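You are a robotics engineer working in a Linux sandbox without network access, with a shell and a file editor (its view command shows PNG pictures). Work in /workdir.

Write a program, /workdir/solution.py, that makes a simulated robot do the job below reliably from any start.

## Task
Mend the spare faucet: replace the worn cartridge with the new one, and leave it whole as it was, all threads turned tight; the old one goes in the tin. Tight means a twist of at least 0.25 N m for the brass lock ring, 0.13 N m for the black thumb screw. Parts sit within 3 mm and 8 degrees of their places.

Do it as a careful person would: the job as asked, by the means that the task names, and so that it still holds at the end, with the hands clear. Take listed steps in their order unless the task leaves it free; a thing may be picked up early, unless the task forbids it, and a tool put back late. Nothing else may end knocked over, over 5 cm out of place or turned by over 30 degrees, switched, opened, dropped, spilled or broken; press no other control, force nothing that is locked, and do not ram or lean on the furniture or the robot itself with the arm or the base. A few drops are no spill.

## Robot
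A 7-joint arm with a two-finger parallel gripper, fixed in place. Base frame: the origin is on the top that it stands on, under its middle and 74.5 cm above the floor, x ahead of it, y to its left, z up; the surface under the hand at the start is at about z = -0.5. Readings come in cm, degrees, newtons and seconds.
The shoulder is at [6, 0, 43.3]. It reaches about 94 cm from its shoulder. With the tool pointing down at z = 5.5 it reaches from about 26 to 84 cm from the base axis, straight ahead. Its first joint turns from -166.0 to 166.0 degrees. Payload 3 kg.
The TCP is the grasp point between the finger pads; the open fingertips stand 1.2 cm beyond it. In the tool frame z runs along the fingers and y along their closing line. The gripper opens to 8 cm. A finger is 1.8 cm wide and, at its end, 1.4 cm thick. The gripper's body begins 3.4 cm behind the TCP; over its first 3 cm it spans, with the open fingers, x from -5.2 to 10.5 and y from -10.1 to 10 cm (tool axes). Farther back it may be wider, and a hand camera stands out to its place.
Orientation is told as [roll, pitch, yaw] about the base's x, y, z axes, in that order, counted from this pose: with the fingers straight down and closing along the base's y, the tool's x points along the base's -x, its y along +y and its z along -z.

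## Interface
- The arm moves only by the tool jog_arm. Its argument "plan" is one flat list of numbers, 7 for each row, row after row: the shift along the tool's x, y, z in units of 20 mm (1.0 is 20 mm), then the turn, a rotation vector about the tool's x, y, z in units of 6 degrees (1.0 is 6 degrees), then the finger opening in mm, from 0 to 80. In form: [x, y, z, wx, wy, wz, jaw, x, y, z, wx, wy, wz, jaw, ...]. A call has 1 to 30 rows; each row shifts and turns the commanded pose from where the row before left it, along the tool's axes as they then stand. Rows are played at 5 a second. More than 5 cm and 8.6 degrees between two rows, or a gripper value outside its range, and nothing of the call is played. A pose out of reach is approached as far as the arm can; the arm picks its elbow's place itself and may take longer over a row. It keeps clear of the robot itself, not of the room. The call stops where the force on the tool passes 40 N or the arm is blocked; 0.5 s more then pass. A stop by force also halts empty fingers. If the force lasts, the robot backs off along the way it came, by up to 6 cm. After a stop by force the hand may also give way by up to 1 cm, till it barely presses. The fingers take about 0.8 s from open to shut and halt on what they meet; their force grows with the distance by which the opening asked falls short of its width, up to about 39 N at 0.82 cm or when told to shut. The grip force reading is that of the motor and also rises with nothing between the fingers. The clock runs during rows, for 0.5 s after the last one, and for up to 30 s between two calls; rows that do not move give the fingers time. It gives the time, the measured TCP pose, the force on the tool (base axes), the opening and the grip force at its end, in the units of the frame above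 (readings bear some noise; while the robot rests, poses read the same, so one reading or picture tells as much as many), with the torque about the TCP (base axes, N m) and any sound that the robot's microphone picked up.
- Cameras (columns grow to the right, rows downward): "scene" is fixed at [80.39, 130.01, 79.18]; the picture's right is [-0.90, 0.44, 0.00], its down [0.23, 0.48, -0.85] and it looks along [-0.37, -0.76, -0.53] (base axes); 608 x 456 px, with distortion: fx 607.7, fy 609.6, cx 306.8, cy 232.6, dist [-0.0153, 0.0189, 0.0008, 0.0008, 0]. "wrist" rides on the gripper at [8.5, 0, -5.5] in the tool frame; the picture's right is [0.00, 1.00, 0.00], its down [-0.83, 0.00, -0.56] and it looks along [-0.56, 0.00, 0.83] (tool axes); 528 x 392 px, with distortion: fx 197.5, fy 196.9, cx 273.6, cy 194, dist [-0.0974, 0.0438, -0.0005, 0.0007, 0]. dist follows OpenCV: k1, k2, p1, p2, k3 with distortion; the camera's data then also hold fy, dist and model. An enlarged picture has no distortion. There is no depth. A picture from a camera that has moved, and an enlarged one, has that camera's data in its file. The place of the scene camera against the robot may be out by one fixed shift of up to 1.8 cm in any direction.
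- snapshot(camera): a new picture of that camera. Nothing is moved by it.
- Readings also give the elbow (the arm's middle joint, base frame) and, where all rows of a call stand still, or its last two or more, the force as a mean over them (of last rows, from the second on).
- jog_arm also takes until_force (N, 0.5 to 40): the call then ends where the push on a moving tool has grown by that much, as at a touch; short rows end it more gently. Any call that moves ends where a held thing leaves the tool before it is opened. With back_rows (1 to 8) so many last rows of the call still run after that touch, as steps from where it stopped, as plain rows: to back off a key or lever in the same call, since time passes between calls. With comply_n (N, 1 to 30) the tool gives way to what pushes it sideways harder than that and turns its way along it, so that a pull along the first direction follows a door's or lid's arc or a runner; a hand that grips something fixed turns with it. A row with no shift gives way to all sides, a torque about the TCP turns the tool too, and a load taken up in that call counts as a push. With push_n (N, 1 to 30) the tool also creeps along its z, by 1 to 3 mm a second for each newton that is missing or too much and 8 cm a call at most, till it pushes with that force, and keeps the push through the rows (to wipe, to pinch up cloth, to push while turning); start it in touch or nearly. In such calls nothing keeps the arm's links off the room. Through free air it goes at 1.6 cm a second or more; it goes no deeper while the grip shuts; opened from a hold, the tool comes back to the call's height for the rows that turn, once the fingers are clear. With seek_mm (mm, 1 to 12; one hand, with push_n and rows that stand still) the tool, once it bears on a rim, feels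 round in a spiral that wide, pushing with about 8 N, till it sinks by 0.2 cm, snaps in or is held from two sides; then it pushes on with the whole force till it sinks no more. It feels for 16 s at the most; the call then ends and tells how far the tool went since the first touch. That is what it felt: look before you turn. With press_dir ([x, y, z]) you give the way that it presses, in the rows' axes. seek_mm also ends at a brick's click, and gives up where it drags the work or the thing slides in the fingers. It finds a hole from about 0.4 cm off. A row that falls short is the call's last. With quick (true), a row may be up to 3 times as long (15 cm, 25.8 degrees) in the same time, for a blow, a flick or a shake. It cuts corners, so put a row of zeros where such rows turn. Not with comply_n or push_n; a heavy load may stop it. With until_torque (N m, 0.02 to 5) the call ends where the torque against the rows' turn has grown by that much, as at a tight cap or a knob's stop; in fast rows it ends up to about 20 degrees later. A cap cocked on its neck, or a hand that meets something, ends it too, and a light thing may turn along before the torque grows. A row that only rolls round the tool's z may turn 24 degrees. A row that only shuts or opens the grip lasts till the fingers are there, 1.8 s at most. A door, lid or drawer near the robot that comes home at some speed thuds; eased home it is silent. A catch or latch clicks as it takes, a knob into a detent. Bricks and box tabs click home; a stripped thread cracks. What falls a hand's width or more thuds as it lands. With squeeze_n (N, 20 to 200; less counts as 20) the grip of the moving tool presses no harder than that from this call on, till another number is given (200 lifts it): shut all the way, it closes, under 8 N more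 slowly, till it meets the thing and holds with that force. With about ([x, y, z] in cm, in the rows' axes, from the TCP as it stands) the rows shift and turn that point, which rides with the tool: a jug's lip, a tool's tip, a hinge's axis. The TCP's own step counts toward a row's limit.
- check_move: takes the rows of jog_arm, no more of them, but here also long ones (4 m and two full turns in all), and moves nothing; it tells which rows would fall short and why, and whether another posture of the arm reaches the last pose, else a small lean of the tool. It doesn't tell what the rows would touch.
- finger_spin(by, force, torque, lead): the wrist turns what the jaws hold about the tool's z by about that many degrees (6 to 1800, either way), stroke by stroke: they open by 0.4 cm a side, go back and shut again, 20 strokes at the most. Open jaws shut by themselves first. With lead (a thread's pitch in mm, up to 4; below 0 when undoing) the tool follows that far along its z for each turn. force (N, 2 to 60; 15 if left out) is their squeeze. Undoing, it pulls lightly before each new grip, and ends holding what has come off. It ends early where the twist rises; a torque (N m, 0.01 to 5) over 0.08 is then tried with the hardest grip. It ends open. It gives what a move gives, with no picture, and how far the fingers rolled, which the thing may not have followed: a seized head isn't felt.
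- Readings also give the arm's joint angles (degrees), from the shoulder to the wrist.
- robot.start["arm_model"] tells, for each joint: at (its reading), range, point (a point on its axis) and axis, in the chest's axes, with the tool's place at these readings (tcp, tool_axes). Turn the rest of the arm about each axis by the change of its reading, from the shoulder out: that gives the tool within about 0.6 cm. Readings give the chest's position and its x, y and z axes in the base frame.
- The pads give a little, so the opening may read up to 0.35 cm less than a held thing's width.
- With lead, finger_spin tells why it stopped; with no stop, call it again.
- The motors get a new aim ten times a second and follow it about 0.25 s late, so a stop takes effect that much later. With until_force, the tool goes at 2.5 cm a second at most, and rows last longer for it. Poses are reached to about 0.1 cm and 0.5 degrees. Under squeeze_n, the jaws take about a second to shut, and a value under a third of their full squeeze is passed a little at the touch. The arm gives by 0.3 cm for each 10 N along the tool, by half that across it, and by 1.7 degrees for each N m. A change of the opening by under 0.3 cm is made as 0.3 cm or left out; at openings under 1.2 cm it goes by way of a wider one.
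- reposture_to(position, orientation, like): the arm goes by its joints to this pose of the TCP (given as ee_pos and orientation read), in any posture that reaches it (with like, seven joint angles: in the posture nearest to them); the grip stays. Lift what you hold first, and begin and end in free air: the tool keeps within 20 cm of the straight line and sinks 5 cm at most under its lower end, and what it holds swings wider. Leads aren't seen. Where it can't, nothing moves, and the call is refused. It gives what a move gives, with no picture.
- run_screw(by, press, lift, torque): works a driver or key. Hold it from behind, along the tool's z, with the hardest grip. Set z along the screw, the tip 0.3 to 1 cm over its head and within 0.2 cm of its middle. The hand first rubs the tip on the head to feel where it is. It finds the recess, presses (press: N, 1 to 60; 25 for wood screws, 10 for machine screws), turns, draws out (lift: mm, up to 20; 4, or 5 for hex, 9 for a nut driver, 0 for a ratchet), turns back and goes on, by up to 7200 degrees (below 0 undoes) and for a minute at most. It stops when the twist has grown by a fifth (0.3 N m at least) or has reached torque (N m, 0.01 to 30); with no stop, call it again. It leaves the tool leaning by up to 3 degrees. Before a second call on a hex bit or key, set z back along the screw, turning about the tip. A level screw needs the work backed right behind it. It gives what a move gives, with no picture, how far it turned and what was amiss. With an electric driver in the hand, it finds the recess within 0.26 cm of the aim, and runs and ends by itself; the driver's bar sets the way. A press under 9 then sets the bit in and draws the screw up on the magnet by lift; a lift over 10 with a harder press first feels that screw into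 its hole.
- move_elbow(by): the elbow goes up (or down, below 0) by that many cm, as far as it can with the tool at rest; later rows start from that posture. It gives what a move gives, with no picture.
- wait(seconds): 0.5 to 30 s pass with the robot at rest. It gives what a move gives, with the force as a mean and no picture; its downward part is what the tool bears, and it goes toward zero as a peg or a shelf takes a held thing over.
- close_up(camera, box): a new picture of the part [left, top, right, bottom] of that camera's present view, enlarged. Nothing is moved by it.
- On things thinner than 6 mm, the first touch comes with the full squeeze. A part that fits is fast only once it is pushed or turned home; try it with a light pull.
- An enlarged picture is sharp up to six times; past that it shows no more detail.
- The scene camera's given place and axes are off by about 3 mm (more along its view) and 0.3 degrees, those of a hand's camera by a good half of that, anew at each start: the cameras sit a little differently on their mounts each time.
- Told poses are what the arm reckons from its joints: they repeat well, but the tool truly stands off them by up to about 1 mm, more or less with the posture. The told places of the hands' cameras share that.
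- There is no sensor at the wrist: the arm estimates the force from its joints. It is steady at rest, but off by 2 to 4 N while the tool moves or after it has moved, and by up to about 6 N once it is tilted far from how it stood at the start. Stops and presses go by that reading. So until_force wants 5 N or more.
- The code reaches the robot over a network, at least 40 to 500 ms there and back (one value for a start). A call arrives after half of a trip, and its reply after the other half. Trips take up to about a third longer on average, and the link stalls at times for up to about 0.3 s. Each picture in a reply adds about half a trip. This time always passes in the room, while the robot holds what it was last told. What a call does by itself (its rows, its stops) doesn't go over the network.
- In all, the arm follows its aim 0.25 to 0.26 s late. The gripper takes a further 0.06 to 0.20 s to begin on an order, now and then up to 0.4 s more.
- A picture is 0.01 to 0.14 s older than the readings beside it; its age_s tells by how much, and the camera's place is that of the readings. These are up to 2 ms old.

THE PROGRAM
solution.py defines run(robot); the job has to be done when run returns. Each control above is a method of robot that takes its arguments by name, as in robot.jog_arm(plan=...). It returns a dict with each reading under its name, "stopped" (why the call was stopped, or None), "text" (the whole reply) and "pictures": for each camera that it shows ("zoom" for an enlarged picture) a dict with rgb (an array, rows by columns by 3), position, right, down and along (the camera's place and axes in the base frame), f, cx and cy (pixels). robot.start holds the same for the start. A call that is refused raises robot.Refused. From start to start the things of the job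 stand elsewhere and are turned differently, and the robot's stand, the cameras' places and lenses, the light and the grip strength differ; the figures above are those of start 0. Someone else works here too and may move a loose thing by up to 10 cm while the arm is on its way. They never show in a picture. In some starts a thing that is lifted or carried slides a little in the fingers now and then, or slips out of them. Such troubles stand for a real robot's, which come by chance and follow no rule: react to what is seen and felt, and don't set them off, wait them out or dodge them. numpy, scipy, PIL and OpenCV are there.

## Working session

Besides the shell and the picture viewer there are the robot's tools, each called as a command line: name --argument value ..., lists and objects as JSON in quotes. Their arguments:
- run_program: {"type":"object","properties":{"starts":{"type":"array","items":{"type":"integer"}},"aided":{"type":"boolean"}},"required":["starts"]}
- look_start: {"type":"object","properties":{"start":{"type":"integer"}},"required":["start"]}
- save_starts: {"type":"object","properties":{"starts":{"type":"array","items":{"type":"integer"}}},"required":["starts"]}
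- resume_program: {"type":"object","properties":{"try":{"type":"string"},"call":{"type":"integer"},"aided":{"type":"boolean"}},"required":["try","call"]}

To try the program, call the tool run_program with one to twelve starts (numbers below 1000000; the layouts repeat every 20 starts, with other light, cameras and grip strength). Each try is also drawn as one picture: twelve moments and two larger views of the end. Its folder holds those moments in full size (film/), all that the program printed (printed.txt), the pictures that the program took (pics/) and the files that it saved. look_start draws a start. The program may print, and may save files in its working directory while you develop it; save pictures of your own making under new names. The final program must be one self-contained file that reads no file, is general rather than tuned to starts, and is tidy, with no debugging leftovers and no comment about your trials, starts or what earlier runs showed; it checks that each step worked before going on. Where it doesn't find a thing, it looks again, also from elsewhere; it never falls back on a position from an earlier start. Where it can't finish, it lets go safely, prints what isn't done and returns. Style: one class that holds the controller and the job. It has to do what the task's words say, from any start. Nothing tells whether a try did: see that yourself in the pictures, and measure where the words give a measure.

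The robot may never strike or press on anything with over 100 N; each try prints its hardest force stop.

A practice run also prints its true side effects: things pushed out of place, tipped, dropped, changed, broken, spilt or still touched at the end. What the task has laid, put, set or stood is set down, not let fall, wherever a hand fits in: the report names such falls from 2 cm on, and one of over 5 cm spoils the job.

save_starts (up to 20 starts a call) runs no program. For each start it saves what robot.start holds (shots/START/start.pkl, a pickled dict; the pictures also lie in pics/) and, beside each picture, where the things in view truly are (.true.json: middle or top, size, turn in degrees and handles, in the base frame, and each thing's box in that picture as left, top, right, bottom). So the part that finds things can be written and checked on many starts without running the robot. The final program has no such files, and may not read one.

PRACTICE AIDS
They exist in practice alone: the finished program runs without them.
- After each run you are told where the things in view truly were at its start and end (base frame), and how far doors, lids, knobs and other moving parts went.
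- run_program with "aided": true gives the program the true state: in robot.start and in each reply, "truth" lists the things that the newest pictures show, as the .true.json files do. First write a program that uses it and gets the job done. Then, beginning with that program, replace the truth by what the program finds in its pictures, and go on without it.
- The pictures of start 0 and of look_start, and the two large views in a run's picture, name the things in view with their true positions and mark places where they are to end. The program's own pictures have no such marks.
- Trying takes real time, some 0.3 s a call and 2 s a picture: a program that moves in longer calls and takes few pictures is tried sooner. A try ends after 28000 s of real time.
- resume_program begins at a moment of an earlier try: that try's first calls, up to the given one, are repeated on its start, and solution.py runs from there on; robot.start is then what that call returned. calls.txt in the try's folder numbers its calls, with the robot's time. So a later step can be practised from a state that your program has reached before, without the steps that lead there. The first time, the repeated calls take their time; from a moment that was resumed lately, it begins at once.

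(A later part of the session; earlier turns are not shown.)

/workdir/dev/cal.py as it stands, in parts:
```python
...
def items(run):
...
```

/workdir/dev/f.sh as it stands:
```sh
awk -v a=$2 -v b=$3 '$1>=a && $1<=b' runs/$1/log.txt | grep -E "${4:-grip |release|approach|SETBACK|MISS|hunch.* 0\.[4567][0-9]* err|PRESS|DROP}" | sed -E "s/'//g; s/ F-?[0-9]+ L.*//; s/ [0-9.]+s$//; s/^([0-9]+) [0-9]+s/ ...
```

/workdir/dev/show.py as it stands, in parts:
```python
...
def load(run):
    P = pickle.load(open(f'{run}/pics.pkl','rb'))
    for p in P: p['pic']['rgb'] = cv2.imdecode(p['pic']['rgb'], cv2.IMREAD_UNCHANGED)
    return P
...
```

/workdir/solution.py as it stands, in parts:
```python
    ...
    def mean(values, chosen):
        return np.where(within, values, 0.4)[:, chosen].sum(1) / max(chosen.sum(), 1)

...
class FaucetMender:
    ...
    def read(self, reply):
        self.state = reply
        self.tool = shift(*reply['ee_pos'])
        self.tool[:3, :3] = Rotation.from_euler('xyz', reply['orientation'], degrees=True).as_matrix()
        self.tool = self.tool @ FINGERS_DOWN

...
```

```bash
cd /workdir; cmp solution.py dev/main_084.py && echo "solution.py = tested build"; grep -E "====|SETBACK|TUCK|STOP|DRAG|NOGRASP|POSTURE|approach [0-9]+ wrist -?[0-9]+ lean [1-9]|grip |release|SLIDE" runs/091_start8/log.txt | sed -E 's/ F-?[0-9]+ L.*//; s/ [0-9.]+s$//; s/  +/ /g' | cut -c1-190
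```

```text
solution.py = tested build
0 0s ==== survey elbow [6. 6. 6.]
106 200s ==== remove lever elbow [-4. 14. 8.]
167 307s grip lever 3.645 42.3 [-0. 0.01 0.03] [-0.1, 0.7, 1.5] -139.0
175 325s approach 479 wrist -70 lean 2 gap [1.2] at [ 9.54 25.82] r 36
179 330s release lever room dz 0.086 [-1.6, 0.0, 2.4] tilt 0
183 333s ==== remove dome elbow [-9. 12. 10.]
191 349s grip dome 5.128 42.0 [0.01 0.03 0.01] [-1.9, -0.4, 1.0] -139.0
203 373s release dome room dz -0.078 [0.6, -0.1, 0.7] tilt 0
207 376s ==== remove ring elbow [-0. 10. 7.]
253 455s grip ring 4.529 42.3 [0.09 0.02 0.01] [-1.0, -2.9, 1.4] 35.0
265 479s release ring room dz -0.118 [-0.9, -0.3, 2.7] tilt 0
269 483s ==== discard worn elbow [-9. 7. 6.]
277 495s grip worn 0.943 42.2 [ 0. 0.05 -0.1 ] [-0.4, 0.0, 2.1] -139.0
284 510s approach 40 wrist -7 lean 1 gap [6.53] at [ 4.02 -18.65] r 78
289 517s release worn room dz -0.149 [-0.7, -1.2, 2.0] tilt 1
293 520s ==== fit new elbow [-1. 6. 2.]
301 533s grip new 0.943 41.6 [ 0.03 0.09 -0. ] [-1.3, -0.1, 1.7] 117.0
306 536s STOP stopped in row 4: the held thing left the tool; the commanded pose is -0.14 -59.7
306 538s !! SETBACK a part slipped out of the fingers ['fit', 'insert', 'reach', 'approach', 'approach', 'travel', 'play'] [14.2, 10.4, 25.5, 157.2, -18.2, 14.0, -59.7]
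349 612s NOGRASP new 52 [-0.8, 0.4, 0.9]
358 627s approach 1728 wrist -56 lean 5 gap [2.47] at [-3.32 26.35] r 32
362 632s grip new 2.191 42.1 [-0.14 0.02 -0.06] [0.5, 2.1, 1.8] 123.0
370 645s approach 904 wrist 85 lean 5 gap [2.6] at [-1.58 19.41] r 39
374 649s release new room dz -0.036 [-0.5, 0.1, 1.3] tilt 91
382 658s STOP the arm was blocked (forearm on something outside); the commanded pose 0.08 -121.9
383 661s STOP the arm was blocked (forearm on something outside); the commanded pose 0.02 -123.3
402 685s STOP stopped in row 5: the arm was blocked (forearm on something outside); -0.07 81.4
402 690s !! SETBACK stopped in row 5: the arm was blocked (forearm on something outside); the commanded pose is now the measured one ['fit', 'take', 'pick', 'pick', 'reach', 'approach', 'app
411 695s STOP stopped in row 13: the arm was blocked (forearm on something outside); 0.03 40.2
411 700s !! SETBACK stopped in row 13: the arm was blocked (forearm on something outside); the commanded pose is now the measured one ['fit', 'take', 'find', 'search', 'circle', 'travel', 'p
554 934s approach 52 wrist -93 lean 38 gap [2.44] at [-2.65 18.27] r 40
558 938s grip new 0.914 42.7 [ 0.14 0. -0.11] [-0.2, -0.3, 0.6] 75.0
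571 956s TUCK [-30.15 -24.75] [-31.6, 39.3, 59.7, 146.4, 0.5, 35.2, -121.5] [-0.05 0.07 -0.05]
578 967s approach 912 wrist 82 lean 54 gap [2.21] at [ 0.68 19.67] r 39
582 972s release new room dz -0.16 [0.3, -0.1, -0.7] tilt 1
601 997s grip new 0.943 41.8 [-0.02 0.01 -0.01] [0.8, 1.4, 2.9] -6.0
620 1000s !! SETBACK no clear way within reach ['fit', 'insert', 'reach', 'approach', 'approach'] [35.7, 39.3, 22.4, 124.8, 141.8, -22.8, -85.4]
635 1024s release new room dz -0.173 [0.7, 0.1, 2.4] tilt 1
715 1148s grip new 0.943 41.9 [-0.01 0.03 -0.03] [0.4, -0.3, 1.5] 88.0
723 1160s approach 4 wrist -45 lean 1 gap [6.42] at [-5.35 -0.01] r 58
737 1182s release new faucet dz -0.157 [0.3, 1.2, 15.7] tilt 0
747 1196s ==== fasten ring elbow [-25. 9. 3.]
755 1207s approach 6 wrist 35 lean 20 gap [2.34] at [ 4.94 -0.21] r 59
765 1221s SLIDE 4.5 4.976 err [ 0.22 -0.25 0.03] tilt 0.0/0 yaw -0.1 board [ 0. -0.1 0. ]
803 1288s grip lever 3.645 42.3 [-0.01 0.01 0.03] [0.4, 1.3, 1.4] 131.0
806 1290s !! SETBACK planting no clear way within reach
816 1305s release lever room dz -0.019 [1.0, 1.2, 0.6] tilt 0
847 1359s grip dome 5.099 42.2 [-0.02 0.01 -0.18] [-0.1, 0.2, 1.9] 177.0
857 1373s release dome room dz -0.029 [-0.2, 0.2, 2.9] tilt 0
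866 1382s approach 6 wrist 40 lean 20 gap [2.34] at [ 0.1 -0.11] r 59
876 1398s SLIDE 0 0.101 err [-0.21 0.35 0.03] tilt 0.0/0 yaw 0.6 board [0. 0. 0.]
876 1398s ==== fetch dome elbow [ 2. 16. 3.]
877 1399s NOGRASP dome 468 [-1.1, -0.4, -0.3]
878 1400s NOGRASP dome 1728 [-1.1, -0.3, -0.3]
882 1404s approach 6 wrist 34 lean 20 gap [2.1] at [ 6.29 -0.22] r 60
892 1418s SLIDE 4.5 4.034 err [ 0.11 -0.24 0.03] tilt 0.0/0 yaw -0.0 board [0. 0. 0.]
896 1425s approach 468 wrist 25 lean 20 gap [1.02] at [ 5.99 -0.84] r 60
900 1430s grip dome 5.128 42.5 [-0.01 0.06 0.03] [0.2, -0.1, 0.6] -88.0
908 1442s approach 1176 wrist 2 lean 20 gap [2.27] at [ 9.95 12.37] r 48
913 1448s release dome room dz 0.023 [0.7, 0.3, 0.8] tilt 0
922 1458s approach 6 wrist 37 lean 20 gap [2.34] at [ 2.02 -0.17] r 59
932 1471s SLIDE 0 -0.4 err [-0.51 0.73 0.03] tilt 0.0/0 yaw -0.2 board [-0.1 0.1 0. ]
942 1486s grip dome 5.158 42.4 [0. 0.02 0.07] [0.1, 0.2, 0.7] -108.0
953 1500s release dome room dz -0.06 [0.7, -0.1, 0.4] tilt 0
963 1513s approach 6 wrist 33 lean 20 gap [2.34] at [ 6.77 -0.34] r 60
967 1516s approach 6 wrist 33 lean 20 gap [2.34] at [ 6.04 -0.28] r 60
977 1531s SLIDE 4.5 4.554 err [ 0.19 -0.22 0.03] tilt 0.0/0 yaw -0.4 board [0.1 0. 0. ]
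987 1546s grip ring 4.529 41.7 [ 0.01 -0.03 0.12] [-0.6, 0.0, 1.5] -10.0
998 1558s release ring room dz -0.102 [0.6, -0.3, 1.3] tilt 0
```

View /workdir/runs/091_start8/film.png

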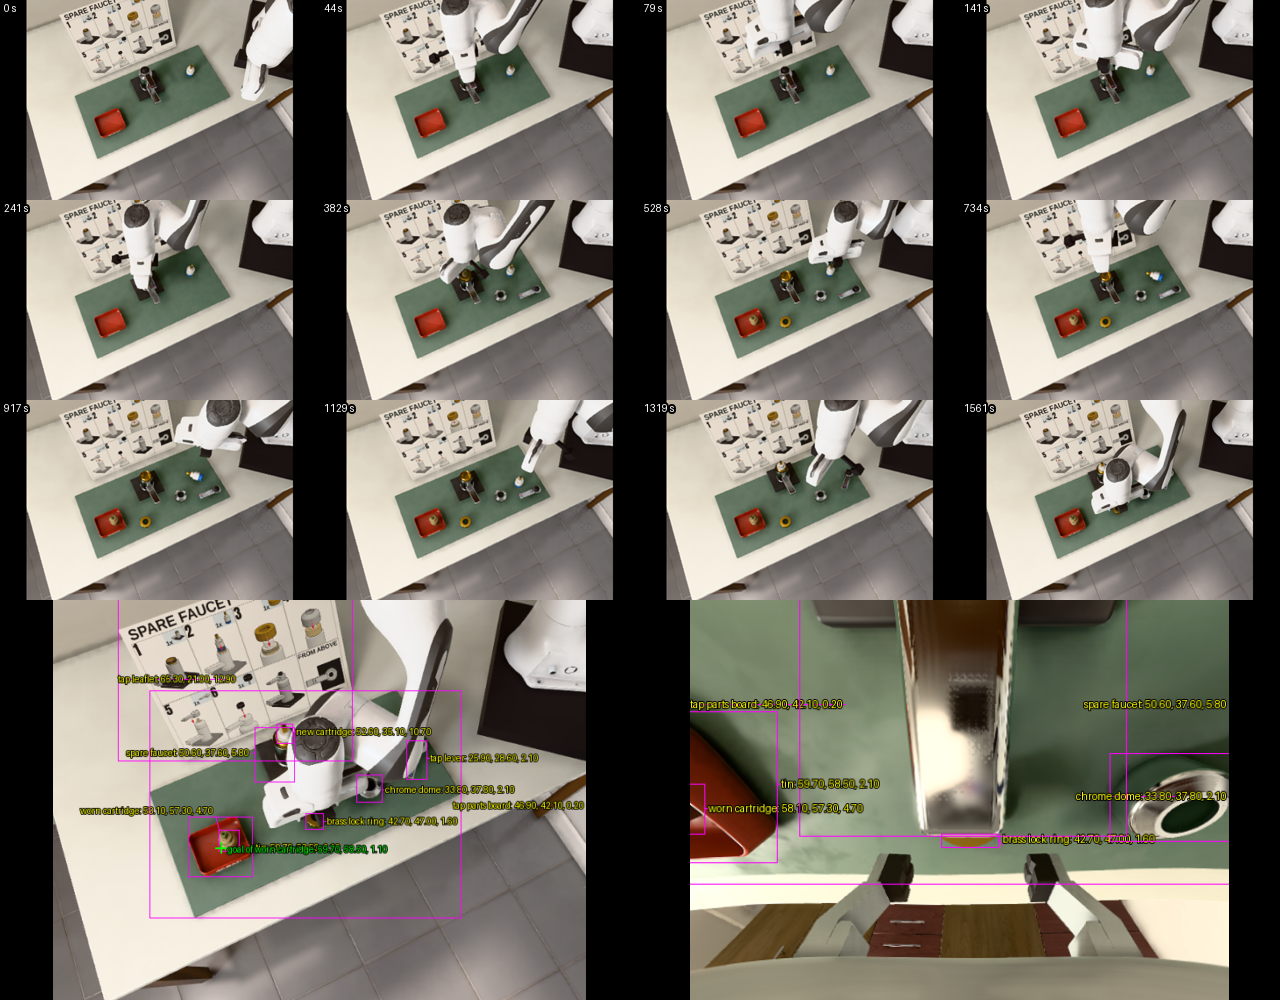

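```bash
cd /workdir; awk '$1>=374 && $1<=416' runs/091_start8/log.txt | sed -E 's/  +/ /g' | cut -c1-140; python3 - <<'E'
import pickle,numpy as np
np.set_printoptions(suppress=True,precision=0,linewidth=200)
J=pickle.load(open('runs/091_start8/joints.pkl','rb')); S=pickle.load(open('runs/091_start8/states.pkl','rb'))
B=S['fit new'][1]['board']; Bi=np.linalg.inv(B); f=lambda p:(Bi@np.r_[p,1])[:3]
print('shoulder',f([6,0,43.3]))
for n,k,q,e,p,o in J:
    if 364<=n<=414 and k!='close_up': print(n,k[:4],np.array(q),'elbow',f(e),'tcp',f(p),np.array(o))
E
```

```text
374 649s release new room dz -0.036 [-0.5, 0.1, 1.3] tilt 91 F-139 L-90/0 N-44
380 656s elbow 118.7 111.2 [ 0.05 -0.14 -0.01] 1.1
381 658s elbow 111.2 108.1 [-0.01 -0.01 0. ] 0.9
382 658s STOP the arm was blocked (forearm on something outside); the commanded pose 0.08 -121.9
382 658s elbow 108.1 104.5 [-0.12 0.25 0.38] 2.3
383 661s STOP the arm was blocked (forearm on something outside); the commanded pose 0.02 -123.3
383 661s elbow 104.5 106.1 [-0.04 -0.07 -0.01] 2.6
388 669s elbow 123.1 113.5 [ 0.18 -0.16 -0.24] 1.1
389 670s elbow 113.5 110.1 [-0.02 0.01 0. ] 1.0
390 671s elbow 110.1 108.5 [ 0. 0. -0.01] 0.9
395 677s elbow 128.1 117.3 [0.01 0.03 0.07] 1.2
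396 678s elbow 117.3 111.3 [-0.03 0.02 0.02] 1.0
397 680s elbow 111.3 110.4 [ 0. -0.04 -0.04] 0.9
399 681s hunch 62 new room 0.566 err [-0.11 0.03 0.3 ] tilt 90.1/90 yaw -0.0 2.6s
402 685s STOP stopped in row 5: the arm was blocked (forearm on something outside); -0.07 81.4
402 690s !! SETBACK stopped in row 5: the arm was blocked (forearm on something outside); the commanded pose is now the measured one ['fit',
407 693s elbow 112.7 110.7 [-0.01 0.01 0.01] 1.0
411 695s STOP stopped in row 13: the arm was blocked (forearm on something outside); 0.03 40.2
411 700s !! SETBACK stopped in row 13: the arm was blocked (forearm on something outside); the commanded pose is now the measured one ['fit'
416 705s elbow 58.1 48.6 [-0.03 -0.04 0.06] 1.2
shoulder [-5. 58. 43.]
364 jog_ [ 59.  38. -19. 160. -27. -24.  37.] elbow [ 1. 33. 62.] tcp [-3. 26.  4.] [ 0. -5. 33.]
368 jog_ [  4.  42.  26. 141. -69.  16. -83.] elbow [-18.  35.  61.] tcp [-2. 19.  4.] [  0.  -5. 176.]
369 repo [ 15.  38.  17. 142. -57.   9. -90.] elbow [-14.  34.  62.] tcp [-2. 19.  4.] [ -0.  -5. 176.]
370 jog_ [ 15.  39.  17. 142. -57.   9. -90.] elbow [-14.  34.  62.] tcp [-2. 19.  4.] [  0.  -5. 176.]
372 jog_ [ 15.  39.  16. 142. -58.   9. -90.] elbow [-14.  34.  62.] tcp [-1. 19.  4.] [ -0.  -5. 176.]
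373 jog_ [ 17.  40.  15. 141. -59.   8. -89.] elbow [-14.  33.  61.] tcp [-2. 19.  3.] [  0.  -5. 176.]
374 jog_ [ 18.  41.  14. 140. -60.   7. -88.] elbow [-14.  33.  61.] tcp [-1. 19.  2.] [  0.  -5. 176.]
375 jog_ [ 18.  41.  14. 140. -60.   7. -88.] elbow [-14.  33.  61.] tcp [-1. 19.  2.] [  0.  -5. 176.]
376 jog_ [ 18.  41.  14. 140. -60.   7. -88.] elbow [-14.  33.  61.] tcp [-1. 19.  2.] [  0.  -5. 176.]
377 jog_ [ 10.  34.  23. 146. -53.  12. -94.] elbow [-14.  36.  65.] tcp [-2. 19.  7.] [  0.  -5. 176.]
379 jog_ [ -72.   23.  119.  157.  -34.   39. -136.] elbow [-16.  55.  73.] tcp [ 2. 21. 27.] [   0.    0. -148.]
380 repo [ -65.   29.  111.  156.  -42.   43. -130.] elbow [-19.  55.  72.] tcp [ 2. 21. 27.] [   0.    0. -148.]
381 repo [ -62.   33.  108.  156.  -46.   46. -127.] elbow [-21.  54.  71.] tcp [ 2. 21. 27.] [   0.    0. -148.]
382 repo [ -58.   41.  104.  155.  -54.   52. -122.] elbow [-25.  54.  68.] tcp [ 3. 21. 27.] [  -0.    0. -148.]
383 repo [ -60.   38.  106.  155.  -52.   50. -123.] elbow [-24.  54.  69.] tcp [ 3. 21. 27.] [   0.    0. -148.]
384 jog_ [ -60.   38.  106.  155.  -52.   50. -123.] elbow [-24.  54.  69.] tcp [ 3. 21. 27.] [   0.    0. -148.]
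387 jog_ [-75.  22. 123. 158. -30.  39. -23.] elbow [-15.  56.  74.] tcp [ 3. 21. 27.] [-0.  0. 97.]
388 repo [-67.  27. 114. 157. -39.  42. -17.] elbow [-18.  55.  72.] tcp [ 2. 21. 27.] [-0.  0. 97.]
389 repo [-64.  31. 110. 156. -44.  44. -14.] elbow [-20.  55.  71.] tcp [ 2. 21. 27.] [-0. -0. 97.]
390 repo [-63.  33. 108. 156. -46.  46. -12.] elbow [-21.  54.  71.] tcp [ 2. 21. 27.] [-0.  0. 97.]
391 jog_ [-63.  32. 108. 156. -46.  45. -12.] elbow [-21.  54.  71.] tcp [ 2. 21. 27.] [-0. -0. 97.]
394 jog_ [-81.  19. 128. 158. -26.  36.  89.] elbow [-13.  56.  74.] tcp [ 2. 21. 27.] [  0.  -0. -19.]
395 repo [-71.  24. 117. 157. -35.  40.  95.] elbow [-16.  55.  73.] tcp [ 2. 21. 27.] [  0.  -0. -18.]
396 repo [-66.  29. 111. 157. -42.  43. 100.] elbow [-19.  55.  72.] tcp [ 2. 21. 27.] [  0.  -0. -18.]
397 repo [-65.  30. 110. 156. -43.  44. 101.] elbow [-20.  55.  71.] tcp [ 2. 21. 27.] [  0.  -0. -18.]
398 jog_ [-65.  30. 110. 156. -43.  43. 101.] elbow [-20.  55.  71.] tcp [ 2. 21. 27.] [  0.  -0. -18.]
400 jog_ [-65.  30. 110. 156. -43.  43. 101.] elbow [-20.  55.  71.] tcp [ 2. 21. 27.] [  0.  -0. -18.]
402 jog_ [-60.  36. 100. 151. -32.  49.  81.] elbow [-23.  54.  69.] tcp [ 0. 20. 27.] [ -0.  14. -13.]
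403 jog_ [-60.  36. 100. 151. -32.  49.  81.] elbow [-23.  54.  69.] tcp [ 1. 20. 27.] [ -0.  14. -13.]
404 jog_ [-60.  36. 100. 151. -32.  49.  81.] elbow [-23.  54.  69.] tcp [ 1. 20. 27.] [ -0.  14. -13.]
406 jog_ [-67.  28. 113. 157. -40.  42.  98.] elbow [-18.  55.  72.] tcp [ 2. 21. 27.] [  0.  -0. -18.]
407 repo [-65.  30. 111. 156. -42.  43. 100.] elbow [-19.  55.  71.] tcp [ 2. 21. 27.] [  0.   0. -18.]
408 jog_ [-65.  30. 111. 156. -42.  43. 100.] elbow [-19.  55.  71.] tcp [ 2. 21. 27.] [  0.   0. -18.]
411 jog_ [-59.  38. 105. 155. -52.  50.  40.] elbow [-24.  54.  69.] tcp [ 2. 21. 27.] [-0.  0. 48.]
412 jog_ [-59.  38. 104. 155. -52.  50.  40.] elbow [-24.  54.  69.] tcp [ 2. 21. 27.] [-0.  0. 48.]
413 jog_ [-59.  38. 104. 155. -52.  50.  40.] elbow [-24.  54.  69.] tcp [ 2. 21. 27.] [-0.  0. 48.]
```

```bash
cd /workdir; cmp solution.py dev/main_084.py && echo "solution.py = tested build"; python3 - <<'E'
import pickle,numpy as np,glob,re,collections
np.set_printoptions(suppress=True,precision=0,linewidth=200)
rep=[]; lay=collections.defaultdict(list); blocked=[]
for jf in sorted(glob.glob('runs/0[5-9]*/joints.pkl')):
    d=jf.rsplit('/',1)[0]
    try: J=pickle.load(open(jf,'rb')); S=pickle.load(open(d+'/states.pkl','rb'))
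    except Exception: continue
    keys=[k for k in S if k!='survey']
    if not keys or not J: continue
    Bi=np.linalg.inv(S[keys[0]][1]['board']); f=lambda p:(Bi@np.r_[p,1])[:3]
    def off(e,p):
        u=np.array(p[:2])-[6,0]; u/=np.linalg.norm(u); return abs((np.array(e[:2])-[6,0])@[-u[1],u[0]])
    for a,b in zip(J,J[1:]):
        if b[1]=='reposture_to' and abs(a[2][4])<90: rep.append((abs(a[2][2]),off(a[3],a[4]),off(b[3],b[4])))
    log=open(d+'/log.txt').read(); L=int(d.split('start')[1])%20
    if 'SETBACK' not in log and 'survey' in S and 'fasten ring' in S:
        X=np.array([f(j[3]) for j in J if j[0]>12]); lay[L].append((round(f([6,0,0])[0]),round(X[:,0].min()),round(X[:,0].max())))
    for m in re.finditer(r'^(\d+) \d+s STOP .*blocked \((\w+ ?\w*) on something',log,re.M):
        j=[j for j in J if j[0]==int(m[1])]
        if j: blocked.append((d[5:],m[1],m[2],f(j[0][3]).round().tolist(),round(j[0][2][2])))
R=np.array(rep)
for lo,hi in ((18,50),(50,70),(70,80),(80,90),(90,100),(100,120),(120,180)):
    r=R[(R[:,0]>=lo)&(R[:,0]<hi)]
    if len(r): print(f'q3 {lo}-{hi}: n={len(r)} elbow offset {r[:,1].mean():.1f} -> {r[:,2].mean():.1f}, worse by >1 cm in {(r[:,2]>r[:,1]+1).sum()}')
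print('layout: shoulder x, elbow min, max', {L:(v[0][0],min(x[1] for x in v),max(x[2] for x in v)) for L,v in sorted(lay.items())})
for b in blocked[:20]: print(b)
E
```

```text
solution.py = tested build
q3 18-50: n=2451 elbow offset 3.8 -> 1.8, worse by >1 cm in 5
q3 50-70: n=27 elbow offset 9.1 -> 6.2, worse by >1 cm in 0
q3 70-80: n=3 elbow offset 12.0 -> 7.3, worse by >1 cm in 0
q3 80-90: n=2 elbow offset 9.4 -> 6.3, worse by >1 cm in 0
q3 90-100: n=2 elbow offset 16.4 -> 15.6, worse by >1 cm in 0
q3 100-120: n=21 elbow offset 17.5 -> 18.7, worse by >1 cm in 10
q3 120-180: n=4 elbow offset 13.6 -> 16.2, worse by >1 cm in 4
layout: shoulder x, elbow min, max {4: (-2, -14, 8), 5: (-4, -16, 5), 7: (4, -12, 11), 8: (-4, -16, 8), 10: (-10, -21, 4), 11: (0, -13, 8), 12: (-1, -15, 8), 13: (-2, -15, 8), 14: (8, -10, 14), 15: (7, -10, 13)}
('091_start8', '382', 'forearm', [-25.0, 54.0, 68.0], 104)
('091_start8', '383', 'forearm', [-24.0, 54.0, 69.0], 106)
('091_start8', '402', 'forearm', [-23.0, 54.0, 69.0], 100)
('091_start8', '411', 'forearm', [-24.0, 54.0, 69.0], 105)
```

```bash
cd /workdir && wc -l dev/main.py && cat dev/main.py | sed -n 1,420p
```

```text
1421 dev/main.py
"""Mends the spare faucet: strips it, puts the worn cartridge in the tin and rebuilds it round the new one.

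Lengths are in cm and angles in degrees; poses are 4 x 4 matrices. Things are modelled as convex solids,
which are matched to the edges and colours of wrist pictures and kept clear of in moves.
"""
from contextlib import suppress
from itertools import product
from types import SimpleNamespace

import cv2
import numpy as np
from numpy.linalg import inv, norm
from scipy import ndimage
from scipy.spatial.transform import Rotation

# Kinds of marks on a solid: two kinds of edge, then the colours of faces. EVEN is like its surroundings.
CREASE, OUTLINE, PLAIN, BLACK, WHITE, TAN, BRASS, BLUE, RED, CHROME, GREEN, EVEN = range(12)

# Per part, at the nominal size: what carries it and how high; how far above that seat it first meets
# its counterpart, and how far above it is clear; its width and the height of the fingertips in a grip;
# the turns between equal grips and between equal seats; the fingertips' opening, height and force in
# a press on its top.
PARTS = {name: SimpleNamespace(**dict(zip(
    ('carrier', 'seat', 'entry', 'clear', 'width', 'tips', 'grips', 'seats', 'straddle', 'top', 'push'), row)))
    for name, row in {
        'worn': ('faucet', 6.20, 3.3, 5.1, 0.94, 5.50, 90, 90, 2.8, 4.08, 8),
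        'new': ('faucet', 6.20, 3.3, 5.1, 0.94, 5.50, 90, 90, 2.8, 4.08, 8),
        'ring': ('faucet', 9.14, 1.3, 5.4, 4.48, 0.40, 10, 20, 2.8, 1.72, 8),
        'dome': ('faucet', 8.94, 2.0, 5.6, 5.11, 0.55, 10, 20, 2.4, 2.81, 26),
        'lever': ('faucet', 11.93, 1.5, 2.7, 3.62, 0.40, 360, 360, 2.8, 2.02, 10),
        'screw': ('lever', 0.73, 1.3, 2.7, 1.99, 1.50, 20, 20, 0.6, 2.38, 8)}.items()}

# Per part: the tilts at which it may be left on the board, best first; from those below 90 it rights itself.
TILTS = {'worn': (0, 8, 90), 'ring': (0, 15, 30, 45, 90, 105, 180), 'lever': (0, 15, 30, 45, 58, 62, 66, 180),
         'new': (0, 8, 90), 'dome': (0, 15, 30, 45, 90, 105, 180), 'screw': (90, 105, 180)}

# Per round part: the heights at which it can be gripped from any side, best first, with its widths there.
GIRTHS = {'worn': [(5.3, 2.3), (3.0, 3.3), (1.3, 3.3)], 'ring': [(0.55, 4.48)], 'screw': [(1.8, 1.99)],
          'new': [(5.3, 2.3), (3.0, 3.3), (1.3, 3.3)], 'dome': [(1.0, 5.11)]}

# Per thread: its pitch and its length in turns; the twist that counts as tight and the twist not to pass.
THREADS = {'ring': SimpleNamespace(pitch=0.15, turns=3.2, tight=0.3, ample=0.42),
           'screw': SimpleNamespace(pitch=0.07, turns=4.3, tight=0.15, ample=0.35)}
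FASTENERS = {'lever': 'screw', 'ring': 'ring'}
RUNNING_TWIST = 0.3  # N m; much more would turn the whole faucet

TIP = 1.2           # from the TCP to the fingertips
PLAY = 1.3          # how much wider than a part the fingers open
GIVE = 0.03         # of the arm along the tool, for each newton
FIRM_PUSH = 36      # newtons; a little under the arm's own stop
RECESS = 4.5        # how far the faucet is slid back from over a part
BOARD_THICKNESS, SPOUT_WIDTH = 0.85, 2.71
TIN_RIM, TIN_FLOOR = 2.7, 0.4
FAIR_MATCH, GOOD_MATCH, SURE_MATCH = 0.33, 0.38, 0.48
SHOULDER = np.array([6.0, 0.0])
FINGERS_DOWN = np.diag([-1.0, 1.0, -1.0, 1.0])
GRID = np.stack(np.meshgrid(np.arange(-40, 100, 0.5), np.arange(-100, 100, 0.5)), -1)


# ---------------------------------------------------------------- poses

def shift(x=0.0, y=0.0, z=0.0):
    pose = np.eye(4)
    pose[:3, 3] = x, y, z
    return pose


def turn(x=0.0, y=0.0, z=0.0):
    pose = np.eye(4)
    pose[:3, :3] = cv2.Rodrigues(np.radians([x, y, z]))[0]
    return pose


def nudge(by):
    return shift(*by[:3]) @ turn(*by[3:6])


def scaling(factor):
    return np.diag([factor, factor, factor, 1.0])


def apply(pose, points):
    return points @ np.swapaxes(pose[..., :3, :3], -1, -2) + pose[..., None, :3, 3]


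def unit(vectors):
    return vectors / np.maximum(norm(vectors, axis=-1, keepdims=True), 1e-9)


def rotvec(pose):
    return Rotation.from_matrix(pose[:3, :3]).as_rotvec(degrees=True)


def heading(pose):
    return np.degrees(np.arctan2(pose[1, 0] - pose[0, 1], pose[0, 0] + pose[1, 1]))


def spacing(first, second):
    """Horizontal distance between two poses."""
    return norm(first[:2, 3] - second[:2, 3])


def tilt(pose):
    return np.degrees(np.arccos(np.clip(pose[2, 2], -1, 1)))


def radius(pose):
    return norm(pose[:2, 3] - SHOULDER)


def outward(pose):
    return unit(pose[:2, 3] - SHOULDER)


def within_radii(pose, least, most):
    """The pose, shifted toward or away from the shoulder until it lies between two radii."""
    return shift(*outward(pose) * (np.clip(radius(pose), least, most) - radius(pose))) @ pose


def within_reach(pose):
    return within_radii(pose, np.interp(pose[2, 3], [7, 12, 17], [25, 29, 31]), 78)


def easy_heading(pose):
    """The tool's heading at which the last joint is in the middle of its range."""
    return np.degrees(np.arctan2(*outward(pose)[::-1])) + 45


def wrist_turn(pose):
    return (heading(pose @ FINGERS_DOWN) - easy_heading(pose) + 180) % 360 - 180


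def strain(pose):
    """The cost of a tool pose to the wrist, which bends little toward the base; infinite beyond the arm's range."""
    x, y = outward(pose)
    bend = 1.3 * (radius(pose) - 44) + 1.2 * pose[2, 3] - 86 * pose[:2, 2] @ [x, y]
    cramp = 90 * abs(pose[:2, 2] @ [-y, x]) - bend
    stretch = radius(pose) - 28 * pose[:2, 2] @ [x, y]
    if pose[2, 2] > -0.3 or abs(pose[2, 1]) > 0.75 or cramp > 32 or stretch > 81 or abs(wrist_turn(pose)) > 150:
        return np.inf
    return (wrist_turn(pose) / 70) ** 2 + 10 * abs(pose[2, 1]) + max(0, cramp - 12) / 3 + 2 * max(0, stretch - 76)


def over(pose, height, wrist):
    """A tool pose with the fingers down, at some height over a pose."""
    place = shift(*pose[:2, 3], pose[2, 3] + height)
    return place @ turn(z=easy_heading(place) + wrist) @ FINGERS_DOWN


def between(start, goal, step, angle=8.0):
    """Tool poses along a straight line, turning the way round that the wrist allows."""
    first, last = (easy_heading(pose) + wrist_turn(pose) for pose in (start, goal))
    lean = rotvec(inv(start) @ turn(z=first - last) @ goal)
    way = goal[:3, 3] - start[:3, 3]
    count = int(max(norm(way) / step, (norm(lean) + abs(last - first)) / angle)) + 1
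    poses = []
    for share in np.arange(1, count + 1) / count:
        poses.append(turn(z=share * (last - first)) @ start @ turn(*share * lean))
        poses[-1][:3, 3] = start[:3, 3] + share * way
    return poses


# ---------------------------------------------------------------- solids

def loft(lower, upper, side=PLAIN, cap=PLAIN, sole=PLAIN):
    """The convex solid between two outlines: its face planes, and marks on its edges and coloured faces.

    A mark is a row of position, direction, the normals of the faces on either side, and kind.
    """
    lower, upper = np.array(lower, float), np.array(upper, float)
    along = np.roll(lower, -1, 0) - lower
    walls = unit(np.cross(along, upper - lower))
    axis = np.tile(unit(np.cross(along[0], along[1])), (len(walls), 1))
    marks = []

    def strew(starts, ends, lefts, rights, kind, pitch):
        for start, end, left, right in zip(starts, ends, lefts, rights):
            count = max(1, round(norm(end - start) / pitch))
            for share in (np.arange(count) + 0.5) / count:
                marks.append([*(start + share * (end - start)), *unit(end - start), *left, *right, kind])

    for rim, facing in ((lower, -axis), (upper, axis)):
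        strew(rim, np.roll(rim, -1, 0), walls, facing, CREASE, 0.3)
    strew(lower, upper, walls, np.roll(walls, 1, 0), CREASE if len(walls) == 4 else OUTLINE, 0.3)
    few = slice(None, None, 1 if len(walls) == 4 else 2)
    if side != PLAIN:
        feet, heads = ((rim + np.roll(rim, -1, 0))[few] / 2 for rim in (lower, upper))
        strew(feet, heads, walls[few], walls[few], side, 0.6)
    for rim, facing, colour in ((lower, -axis, sole), (upper, axis, cap)):
        if colour != PLAIN:
            inner = 0.8 * rim[few] + 0.2 * rim.mean(0)
            strew(inner, np.roll(inner, -1, 0), facing, facing, colour, 0.6)
    normals = np.vstack([walls, -axis[0], axis[0]])
    offsets = (normals * np.vstack([lower, lower[0], upper[0]])).sum(1)
    return SimpleNamespace(normals=normals, offsets=offsets, marks=np.array(marks))


def rod(z0, z1, r0, r1=None, **colours):
    angles = np.linspace(0, 2 * np.pi, max(12, round(20 * r0)), endpoint=False)
    return loft(*([(r * np.cos(a), r * np.sin(a), z) for a in angles] for z, r in ((z0, r0), (z1, r1 or r0))),
                **colours)


def box(x0, x1, y0, y1, z0, z1, rise=0.0, **colours):
    return loft(*([(x0, y0, z), (x1, y0, z + rise), (x1, y1, z + rise), (x0, y1, z)] for z in (z0, z1)), **colours)


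def moved(solids, pose):
    """Solids carried to a pose, which may also scale them."""
    size = norm(pose[:3, 0])
    rotation = pose[:3, :3].T / size
    carried = []
    for solid in solids:
        normals = solid.normals @ rotation
        directions = (solid.marks[:, 3:12].reshape(-1, 3) @ rotation).reshape(-1, 9)
        carried.append(SimpleNamespace(normals=normals, offsets=solid.offsets * size + normals @ pose[:3, 3],
                                       marks=np.c_[apply(pose, solid.marks[:, :3]), directions, solid.marks[:, 12]]))
    return carried


def skin(solids, stride=1):
    return np.vstack([solid.marks[::stride, :3] for solid in solids])


def distance(points, solids):
    """A lower bound of the distance from each set of points to the solids."""
    return np.min([(points @ solid.normals.T - solid.offsets).max(-1).min(-1) for solid in solids], 0)


def faucet_solids(scale):
    """The shapes of the faucet and its parts, each standing on its origin; spout and handle point along x."""
    def cartridge(foot, shell):
        return [rod(0.64, 1.92, 1.65, side=foot), rod(1.92, 4.14, 1.65, side=shell, cap=shell),
                rod(4.14, 5.49, 1.15, side=shell, cap=shell), box(-0.46, 0.46, -0.46, 0.46, 5.49, 7.21, side=BRASS),
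                rod(7.01, 7.21, 0.225), box(-0.1, 0.1, -0.1, 0.1, 0, 0.1)]

    shapes = {
        'faucet': [box(-5.2, 5.2, -5.71, 5.71, 0, 1.28, cap=BLACK), rod(1.28, 1.6, 2.83), rod(1.6, 8.96, 2.57),
                   rod(8.96, 10.07, 1.87, side=BRASS), box(2.2, 11.22, -1.24, 1.24, 4.85, 5.1, 1.55, cap=CHROME)],
        'worn': cartridge(PLAIN, TAN),
        'new': cartridge(BLUE, WHITE),
        'ring': [rod(0, 1.82, 2.16, side=BRASS, cap=BRASS, sole=BRASS), rod(1.3, 1.82, 1.22), rod(0, 0.5, 2.0)],
        'dome': [rod(0, 2.03, 2.57, side=CHROME, sole=CHROME), rod(2.03, 2.84, 2.57, 1.62, side=CHROME),
                 rod(2.3, 2.84, 1.29), rod(0, 0.5, 2.35)],
        'lever': [rod(0.06, 1.87, 1.81, side=CHROME, sole=CHROME), rod(1.87, 2.02, 1.81, 1.71, cap=CHROME),
                  box(1.5, 8.3, -0.91, 0.91, 1.43, 1.82, 0.77, cap=CHROME, sole=CHROME),
                  box(7.23, 7.81, 0.16, 0.74, 2.28, 2.48, 0.065, cap=BLUE),
                  box(7.23, 7.81, -0.74, -0.16, 2.28, 2.48, 0.065, cap=RED), box(-0.5, 0.5, -0.5, 0.5, 0.06, 0.5)],
        'screw': [rod(0, 1.33, 0.17), rod(1.33, 2.17, 1.03, side=BLACK, sole=BLACK),
                  rod(2.17, 2.33, 1.03, 0.89, cap=BLACK)]}
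    return {name: moved(solids, scaling(scale)) for name, solids in shapes.items()}


def attitudes(name):
    """Rotations, about 30 degrees apart, that cover the ways in which a part can lie."""
    if name == 'lever':
        return [turn(z=yaw) @ turn(x=roll) for yaw, roll in product(range(0, 360, 30), repeat=2)]
    return [turn(z=yaw) @ turn(y=pitch) for pitch in range(0, 181, 30)
            for yaw in range(0, 360, {0: 120, 30: 45, 150: 45, 180: 120}.get(pitch, 30))]


def resting(solids, attitude):
    """The pose of a shape that lies in some attitude on a level top, centred on the origin."""
    points = apply(attitude, skin(solids))
    return shift(*-(points.min(0) + points.max(0))[:2] / 2, -points[:, 2].min()) @ attitude


def top_grasps(name, scale):
    """Tool poses for gripping a part from its top, in its own frame, their costs and the part's width there."""
    part = PARTS[name]
    goals, costs = [], []
    for lean in (0, 10, -10, 20, -20, 30, -30, 38, -38, 45, -45, 52, -52):
        tips = part.tips * scale + (0.2 if name == 'screw' else 0.9) * abs(np.sin(np.radians(lean)))
        for skew in (0, 25, -25) if name == 'lever' else (0,):
            for yaw in range(skew, 360 + skew, part.grips):
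                goals.append(shift(z=tips) @ turn(z=yaw) @ turn(y=lean) @ shift(z=TIP) @ FINGERS_DOWN)
                costs.append(abs(lean) / 5 + abs(skew) / 8)
    return goals, costs, part.width * scale


def spare_grasps(name, scale, solids, pose):
    """Sets of the same for shifting a part however it lies: across its axis, or the lever first by its handle."""
    holds = [(shift(z=height * scale), width, range(0, 360, 15)) for height, width in GIRTHS.get(name, ())]
    if name == 'lever':
        roll, width = (90, 0.39) if abs(pose[2, 1]) > 0.7 else (0, 2.0)
        holds = [(shift(7 * scale, 0, 2.25 * scale) @ turn(x=roll), width, (0, 180)),
                 (shift(z=scale), PARTS[name].width, (0, 30, 150, 180, 210, 330))]
    ground, tips = apply(pose, skin(solids))[:, 2].min() + 0.15, np.array([[-0.9, 0, TIP], [0.9, 0, TIP]])
    for hold, width, yaws in holds:
        goals, costs = [], []
        for yaw, lean in product(yaws, range(0, 360, 5)):
            goal = hold @ turn(z=yaw) @ turn(y=lean) @ shift(z=TIP / 2) @ FINGERS_DOWN
            goals.append(shift(*pose[2, :3] * max(ground - apply(pose @ goal, tips)[:, 2].min(), 0)) @ goal)
            costs.append(50 * goal[2, 2] + (25 * goal[0, 2] if name == 'lever' else -15 * goal[2, 0]))
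        yield goals, costs, width * scale


PALM = [box(-3.2, 3.2, -10.2, 10.2, -16, -3.4), box(-5.3, 0, -2.5, 2.5, -11, -4.2), box(0, 10, -1, 1, -11, -6),
        *moved([box(-1.3, 1.3, -2.2, 2.2, -3, 0)], shift(8.5, 0, -5.5) @ turn(y=-34)), box(-5, 5, -5, 5, -33, -10)]
PALM_IN_VIEW = [box(-2, 2, -10.2, 10.2, -11, -3.65)]
FINGER = [box(-0.9, 0.9, 0, 1.4, -1, TIP), box(-1, 1, 0.6, 3, -3.4, -1)]
STAND = [box(-21, 14.7, -14.7, 21.2, -2, 10.2), box(-10, 15, -10, 10, 10, 52)]


def finger_solids(opening):
    return moved(FINGER, shift(y=opening / 2)) + moved(FINGER, turn(z=180) @ shift(y=opening / 2))


# ---------------------------------------------------------------- pictures

def camera_pose(picture):
    return np.vstack([np.transpose([picture[key] for key in ('right', 'down', 'along', 'position')]), [0, 0, 0, 1]])


def colour_maps(rgb):
    hue, saturation, value = cv2.split(cv2.cvtColor(rgb, cv2.COLOR_RGB2HSV))
    green = (hue > 85) & (hue < 185) & (saturation > 0.08) & (value > 0.06)
    dark = False
    if green.any():
        dark = value < 0.36 * np.percentile(value[green], 75)
        green &= saturation > 0.45 * np.percentile(saturation[green], 75)
    maps = np.zeros((EVEN + 1, *hue.shape), bool)
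    maps[BLACK] = (value < 0.45) & (saturation * value < 0.08) & (dark | ~green)
    maps[WHITE] = (value > 0.2) & (saturation < 0.3) & ~green
    maps[TAN] = (hue > 15) & (hue < 80) & (saturation > np.where(value > 0.7, 0.08, 0.3))
    maps[BRASS] = maps[TAN] & (saturation > 0.3)
    maps[BLUE] = (hue > 190) & (hue < 240) & (saturation > 0.35)
    maps[RED] = ((hue > 335) | (hue < 18)) & (saturation > 0.3) & (saturation * value > 0.08)
    maps[CHROME], maps[GREEN] = ~green & ~(maps[BRASS] & (saturation > 0.45)), green
    maps[EVEN] = norm(rgb - cv2.medianBlur(np.uint8(255 * rgb), 31) / 255, axis=-1) < 0.12
    return maps


def edge_strength(slopes, across):
    """How clearly, from 0 to 1, the picture changes in the given directions and not along them."""
    x, y = across[..., :1], across[..., 1:]
    strength = norm(slopes[0] * x + slopes[1] * y, axis=-1) - 1.5 * norm(slopes[1] * x - slopes[0] * y, axis=-1)
    return np.maximum(strength, 0) / (np.maximum(strength, 0) + 0.012)


def edge_distances(slopes):
    """For eight directions, the distance from each pixel to the nearest edge across that direction."""
    rows, columns = np.indices(slopes[0].shape[:2], np.float32)
    maps = []
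    for angle in np.arange(8) * np.pi / 8:
        x, y = across = np.float32([np.cos(angle), np.sin(angle)])
        strength = edge_strength(slopes, across)
        beside = np.maximum(cv2.remap(strength, columns + x, rows + y, cv2.INTER_LINEAR),
                            cv2.remap(strength, columns - x, rows - y, cv2.INTER_LINEAR))
        maps.append(cv2.distanceTransform(np.uint8((strength < beside) | (strength < 0.4)), cv2.DIST_L2, 3))
    return np.minimum(maps, 999)


def tint_of(grey_pixels):
    grey = np.median(np.float32(grey_pixels).reshape(-1, 3), 0) + 1
    return grey / grey.mean()


def study(picture, mount_error, tint, screens):
    """An undistorted picture as a view: its camera, edges and colours, and the solids that hide things in it."""
    rgb = cv2.GaussianBlur(np.float32(picture['rgb']) / 255, (0, 0), 0.9)
    slopes = [cv2.Sobel(np.sqrt(rgb + 0.03), cv2.CV_32F, *order) / 8 for order in ((1, 0), (0, 1))]
    return SimpleNamespace(camera=camera_pose(picture) @ mount_error, focal=picture['f'],
                           centre=np.array([picture['cx'], picture['cy']]), size=np.array(rgb.shape[1::-1]),
                           slopes=slopes, distances=edge_distances(slopes), screens=screens,
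                           colours=colour_maps(np.minimum(rgb / tint, 1 / tint.max())))


def project(view, points):
    return points[..., :2] / np.maximum(points[..., 2:], 0.1) * view.focal + view.centre


def pixel_indices(view, points):
    """Rows and columns of points in the camera's frame, and which of them lie within the picture."""
    pixels = project(view, points).round().astype(int)
    within = ((pixels >= 0) & (pixels < view.size)).all(-1)
    return pixels[..., 1] * within, pixels[..., 0] * within, within


def hidden(points, eye, solids):
    """Which points the solids hide from the eye."""
    found = np.zeros(len(points), bool)
    for solid in solids:
        outside = points @ solid.normals.T - solid.offsets + 0.03
        leaving = (eye - points) @ solid.normals.T
        crossing = -outside / np.where(leaving == 0, 1e-9, leaving)
        found |= np.where(leaving < 0, crossing, 0).max(1) < np.where(leaving >= 0, crossing, 1).min(1)
    return found


def facing(view, solids, pose, most=2000):
    """Marks of a shape on the side that the camera sees; glossy faces that do not look up mirror the board."""
    eye = (inv(pose) @ view.camera)[:3, 3]
    marks = np.vstack([solid.marks for solid in solids])
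    left, right = ((unit(eye - marks[:, :3]) * marks[:, i:i + 3]).sum(1) > 0.25 * (marks[:, 12] > OUTLINE)
                   for i in (6, 9))
    marks = marks[np.where(marks[:, 12] == OUTLINE, left ^ right, left | right)]
    mirrors = np.isin(marks[:, 12], (BLACK, CHROME)) & (marks[:, 6:9] @ pose[2, :3] < 0.5)
    if (marks[~mirrors, 12] > OUTLINE).sum() > 3:
        marks = marks[~mirrors]
    marks = marks[::len(marks) // most + 1]
    return marks[~hidden(marks[:, :3], eye, solids)]


def visible(view, solids, pose, most=2000):
    marks = facing(view, solids, pose, most)
    return marks[~hidden(apply(pose, marks[:, :3]), view.camera[:3, 3], view.screens)]


def trace(view, pose, marks):
    """Pixels of marks, the directions across their edges, and which lie within the picture."""
    seen = inv(view.camera) @ pose
    pixels = project(view, apply(seen, marks[:, :3]))
    along = unit(project(view, apply(seen, marks[:, :3] + 0.01 * marks[:, 3:6])) - pixels)
    return pixels, along[:, ::-1] * [1, -1], ((pixels > 2) & (pixels < view.size - 3)).all(1)


def nearest_edges(view, pixels, across, spread):
    """How far across each mark the likeliest edge lies, and how well it fits."""
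    steps = np.arange(-2.5 * spread - 2, 2.5 * spread + 2, 0.5)
```

```bash
cd /workdir && diff dev/main_084.py dev/main.py; cmp solution.py dev/main_084.py; ls runs | tail -30
```

```text
51c51,52
< BOARD_THICKNESS = 0.85
---
> RECESS = 4.5        # how far the faucet is slid back from over a part
> BOARD_THICKNESS, SPOUT_WIDTH = 0.85, 2.71
570c571
<         self.threaded = set(THREADS)
---
>         self.threaded, self.recess = set(THREADS), 0.0
1089,1091c1090
<         """Push a loose part that the fingers cannot get round toward the open."""
<         if self.places[name][0] != 'room' or self.lies_in_tin(name):
<             raise LookupError(f'the hand cannot get at the {name} part')
---
>         """Push a loose part toward the open."""
1116a1116,1147
>     def slide_faucet(self, recess):
>         """Slide the faucet by its spout, if that can be reached, until it stands some way behind its place."""
>         if abs(recess - self.recess) < 1:
>             return
>         grasps = [shift(9.7 * self.scale, 0, 5.5 * self.scale) @ turn(y=lean) @ turn(z=yaw) @ shift(z=TIP)
>                   @ FINGERS_DOWN for lean, yaw in product((0, 20, 40), (0, 180))]
>         self.fingers(SPOUT_WIDTH * self.scale + PLAY)
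>         with suppress(LookupError):
>             grasp = grasps[self.reach('faucet', grasps, [50 * grasp[2, 2] for grasp in grasps], 3.5)]
>             faucet = self.pose('faucet')
>             self.grip(faucet @ grasp, SPOUT_WIDTH * self.scale)
>             for _ in range(2):
>                 self.steer(faucet @ shift(self.recess - recess) @ grasp, 1.5, 25)
>             advance = (inv(faucet) @ self.tool - grasp)[0, 3]
>             self.recess -= advance
>             self.note('faucet', 'room', faucet @ shift(advance))
>             self.let_go()
>             self.back_off(3.5, 8, 'faucet')
> 
>     def fetch_out(self, name):
>         """Bring a loose part that the fingers cannot get round into the open, moving the spout from over it."""
>         if self.places[name][0] != 'room' or self.lies_in_tin(name):
>             raise LookupError(f'the hand cannot get at the {name} part')
>         if inside(self.pose(name)[:2, 3], self.pose('faucet') @ shift(10), [4, 7]):
>             self.slide_faucet(RECESS)
>         choices = top_grasps(name, self.scale), *spare_grasps(name, self.scale, self.solids[name], self.pose(name))
>         if self.recess > 1 and any(self.pick(name, *grasps) for grasps in choices):
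>             self.park()
>         else:
>             self.shove(name)
>         self.slide_faucet(0)
> 
1133c1164
<                 self.shove(name)
---
>                 self.fetch_out(name)
088_start176
088_start177
088_start178
088_start179
088_start180
088_start181
089_start182
089_start183
089_start184
089_start185
089_start186
089_start187
089_start188
089_start189
089_start190
089_start191
089_start192
089_start193
090_start0
090_start10
090_start14
090_start5
090_start8
090_start9
091_start0
091_start10
091_start14
091_start5
091_start8
091_start9
```

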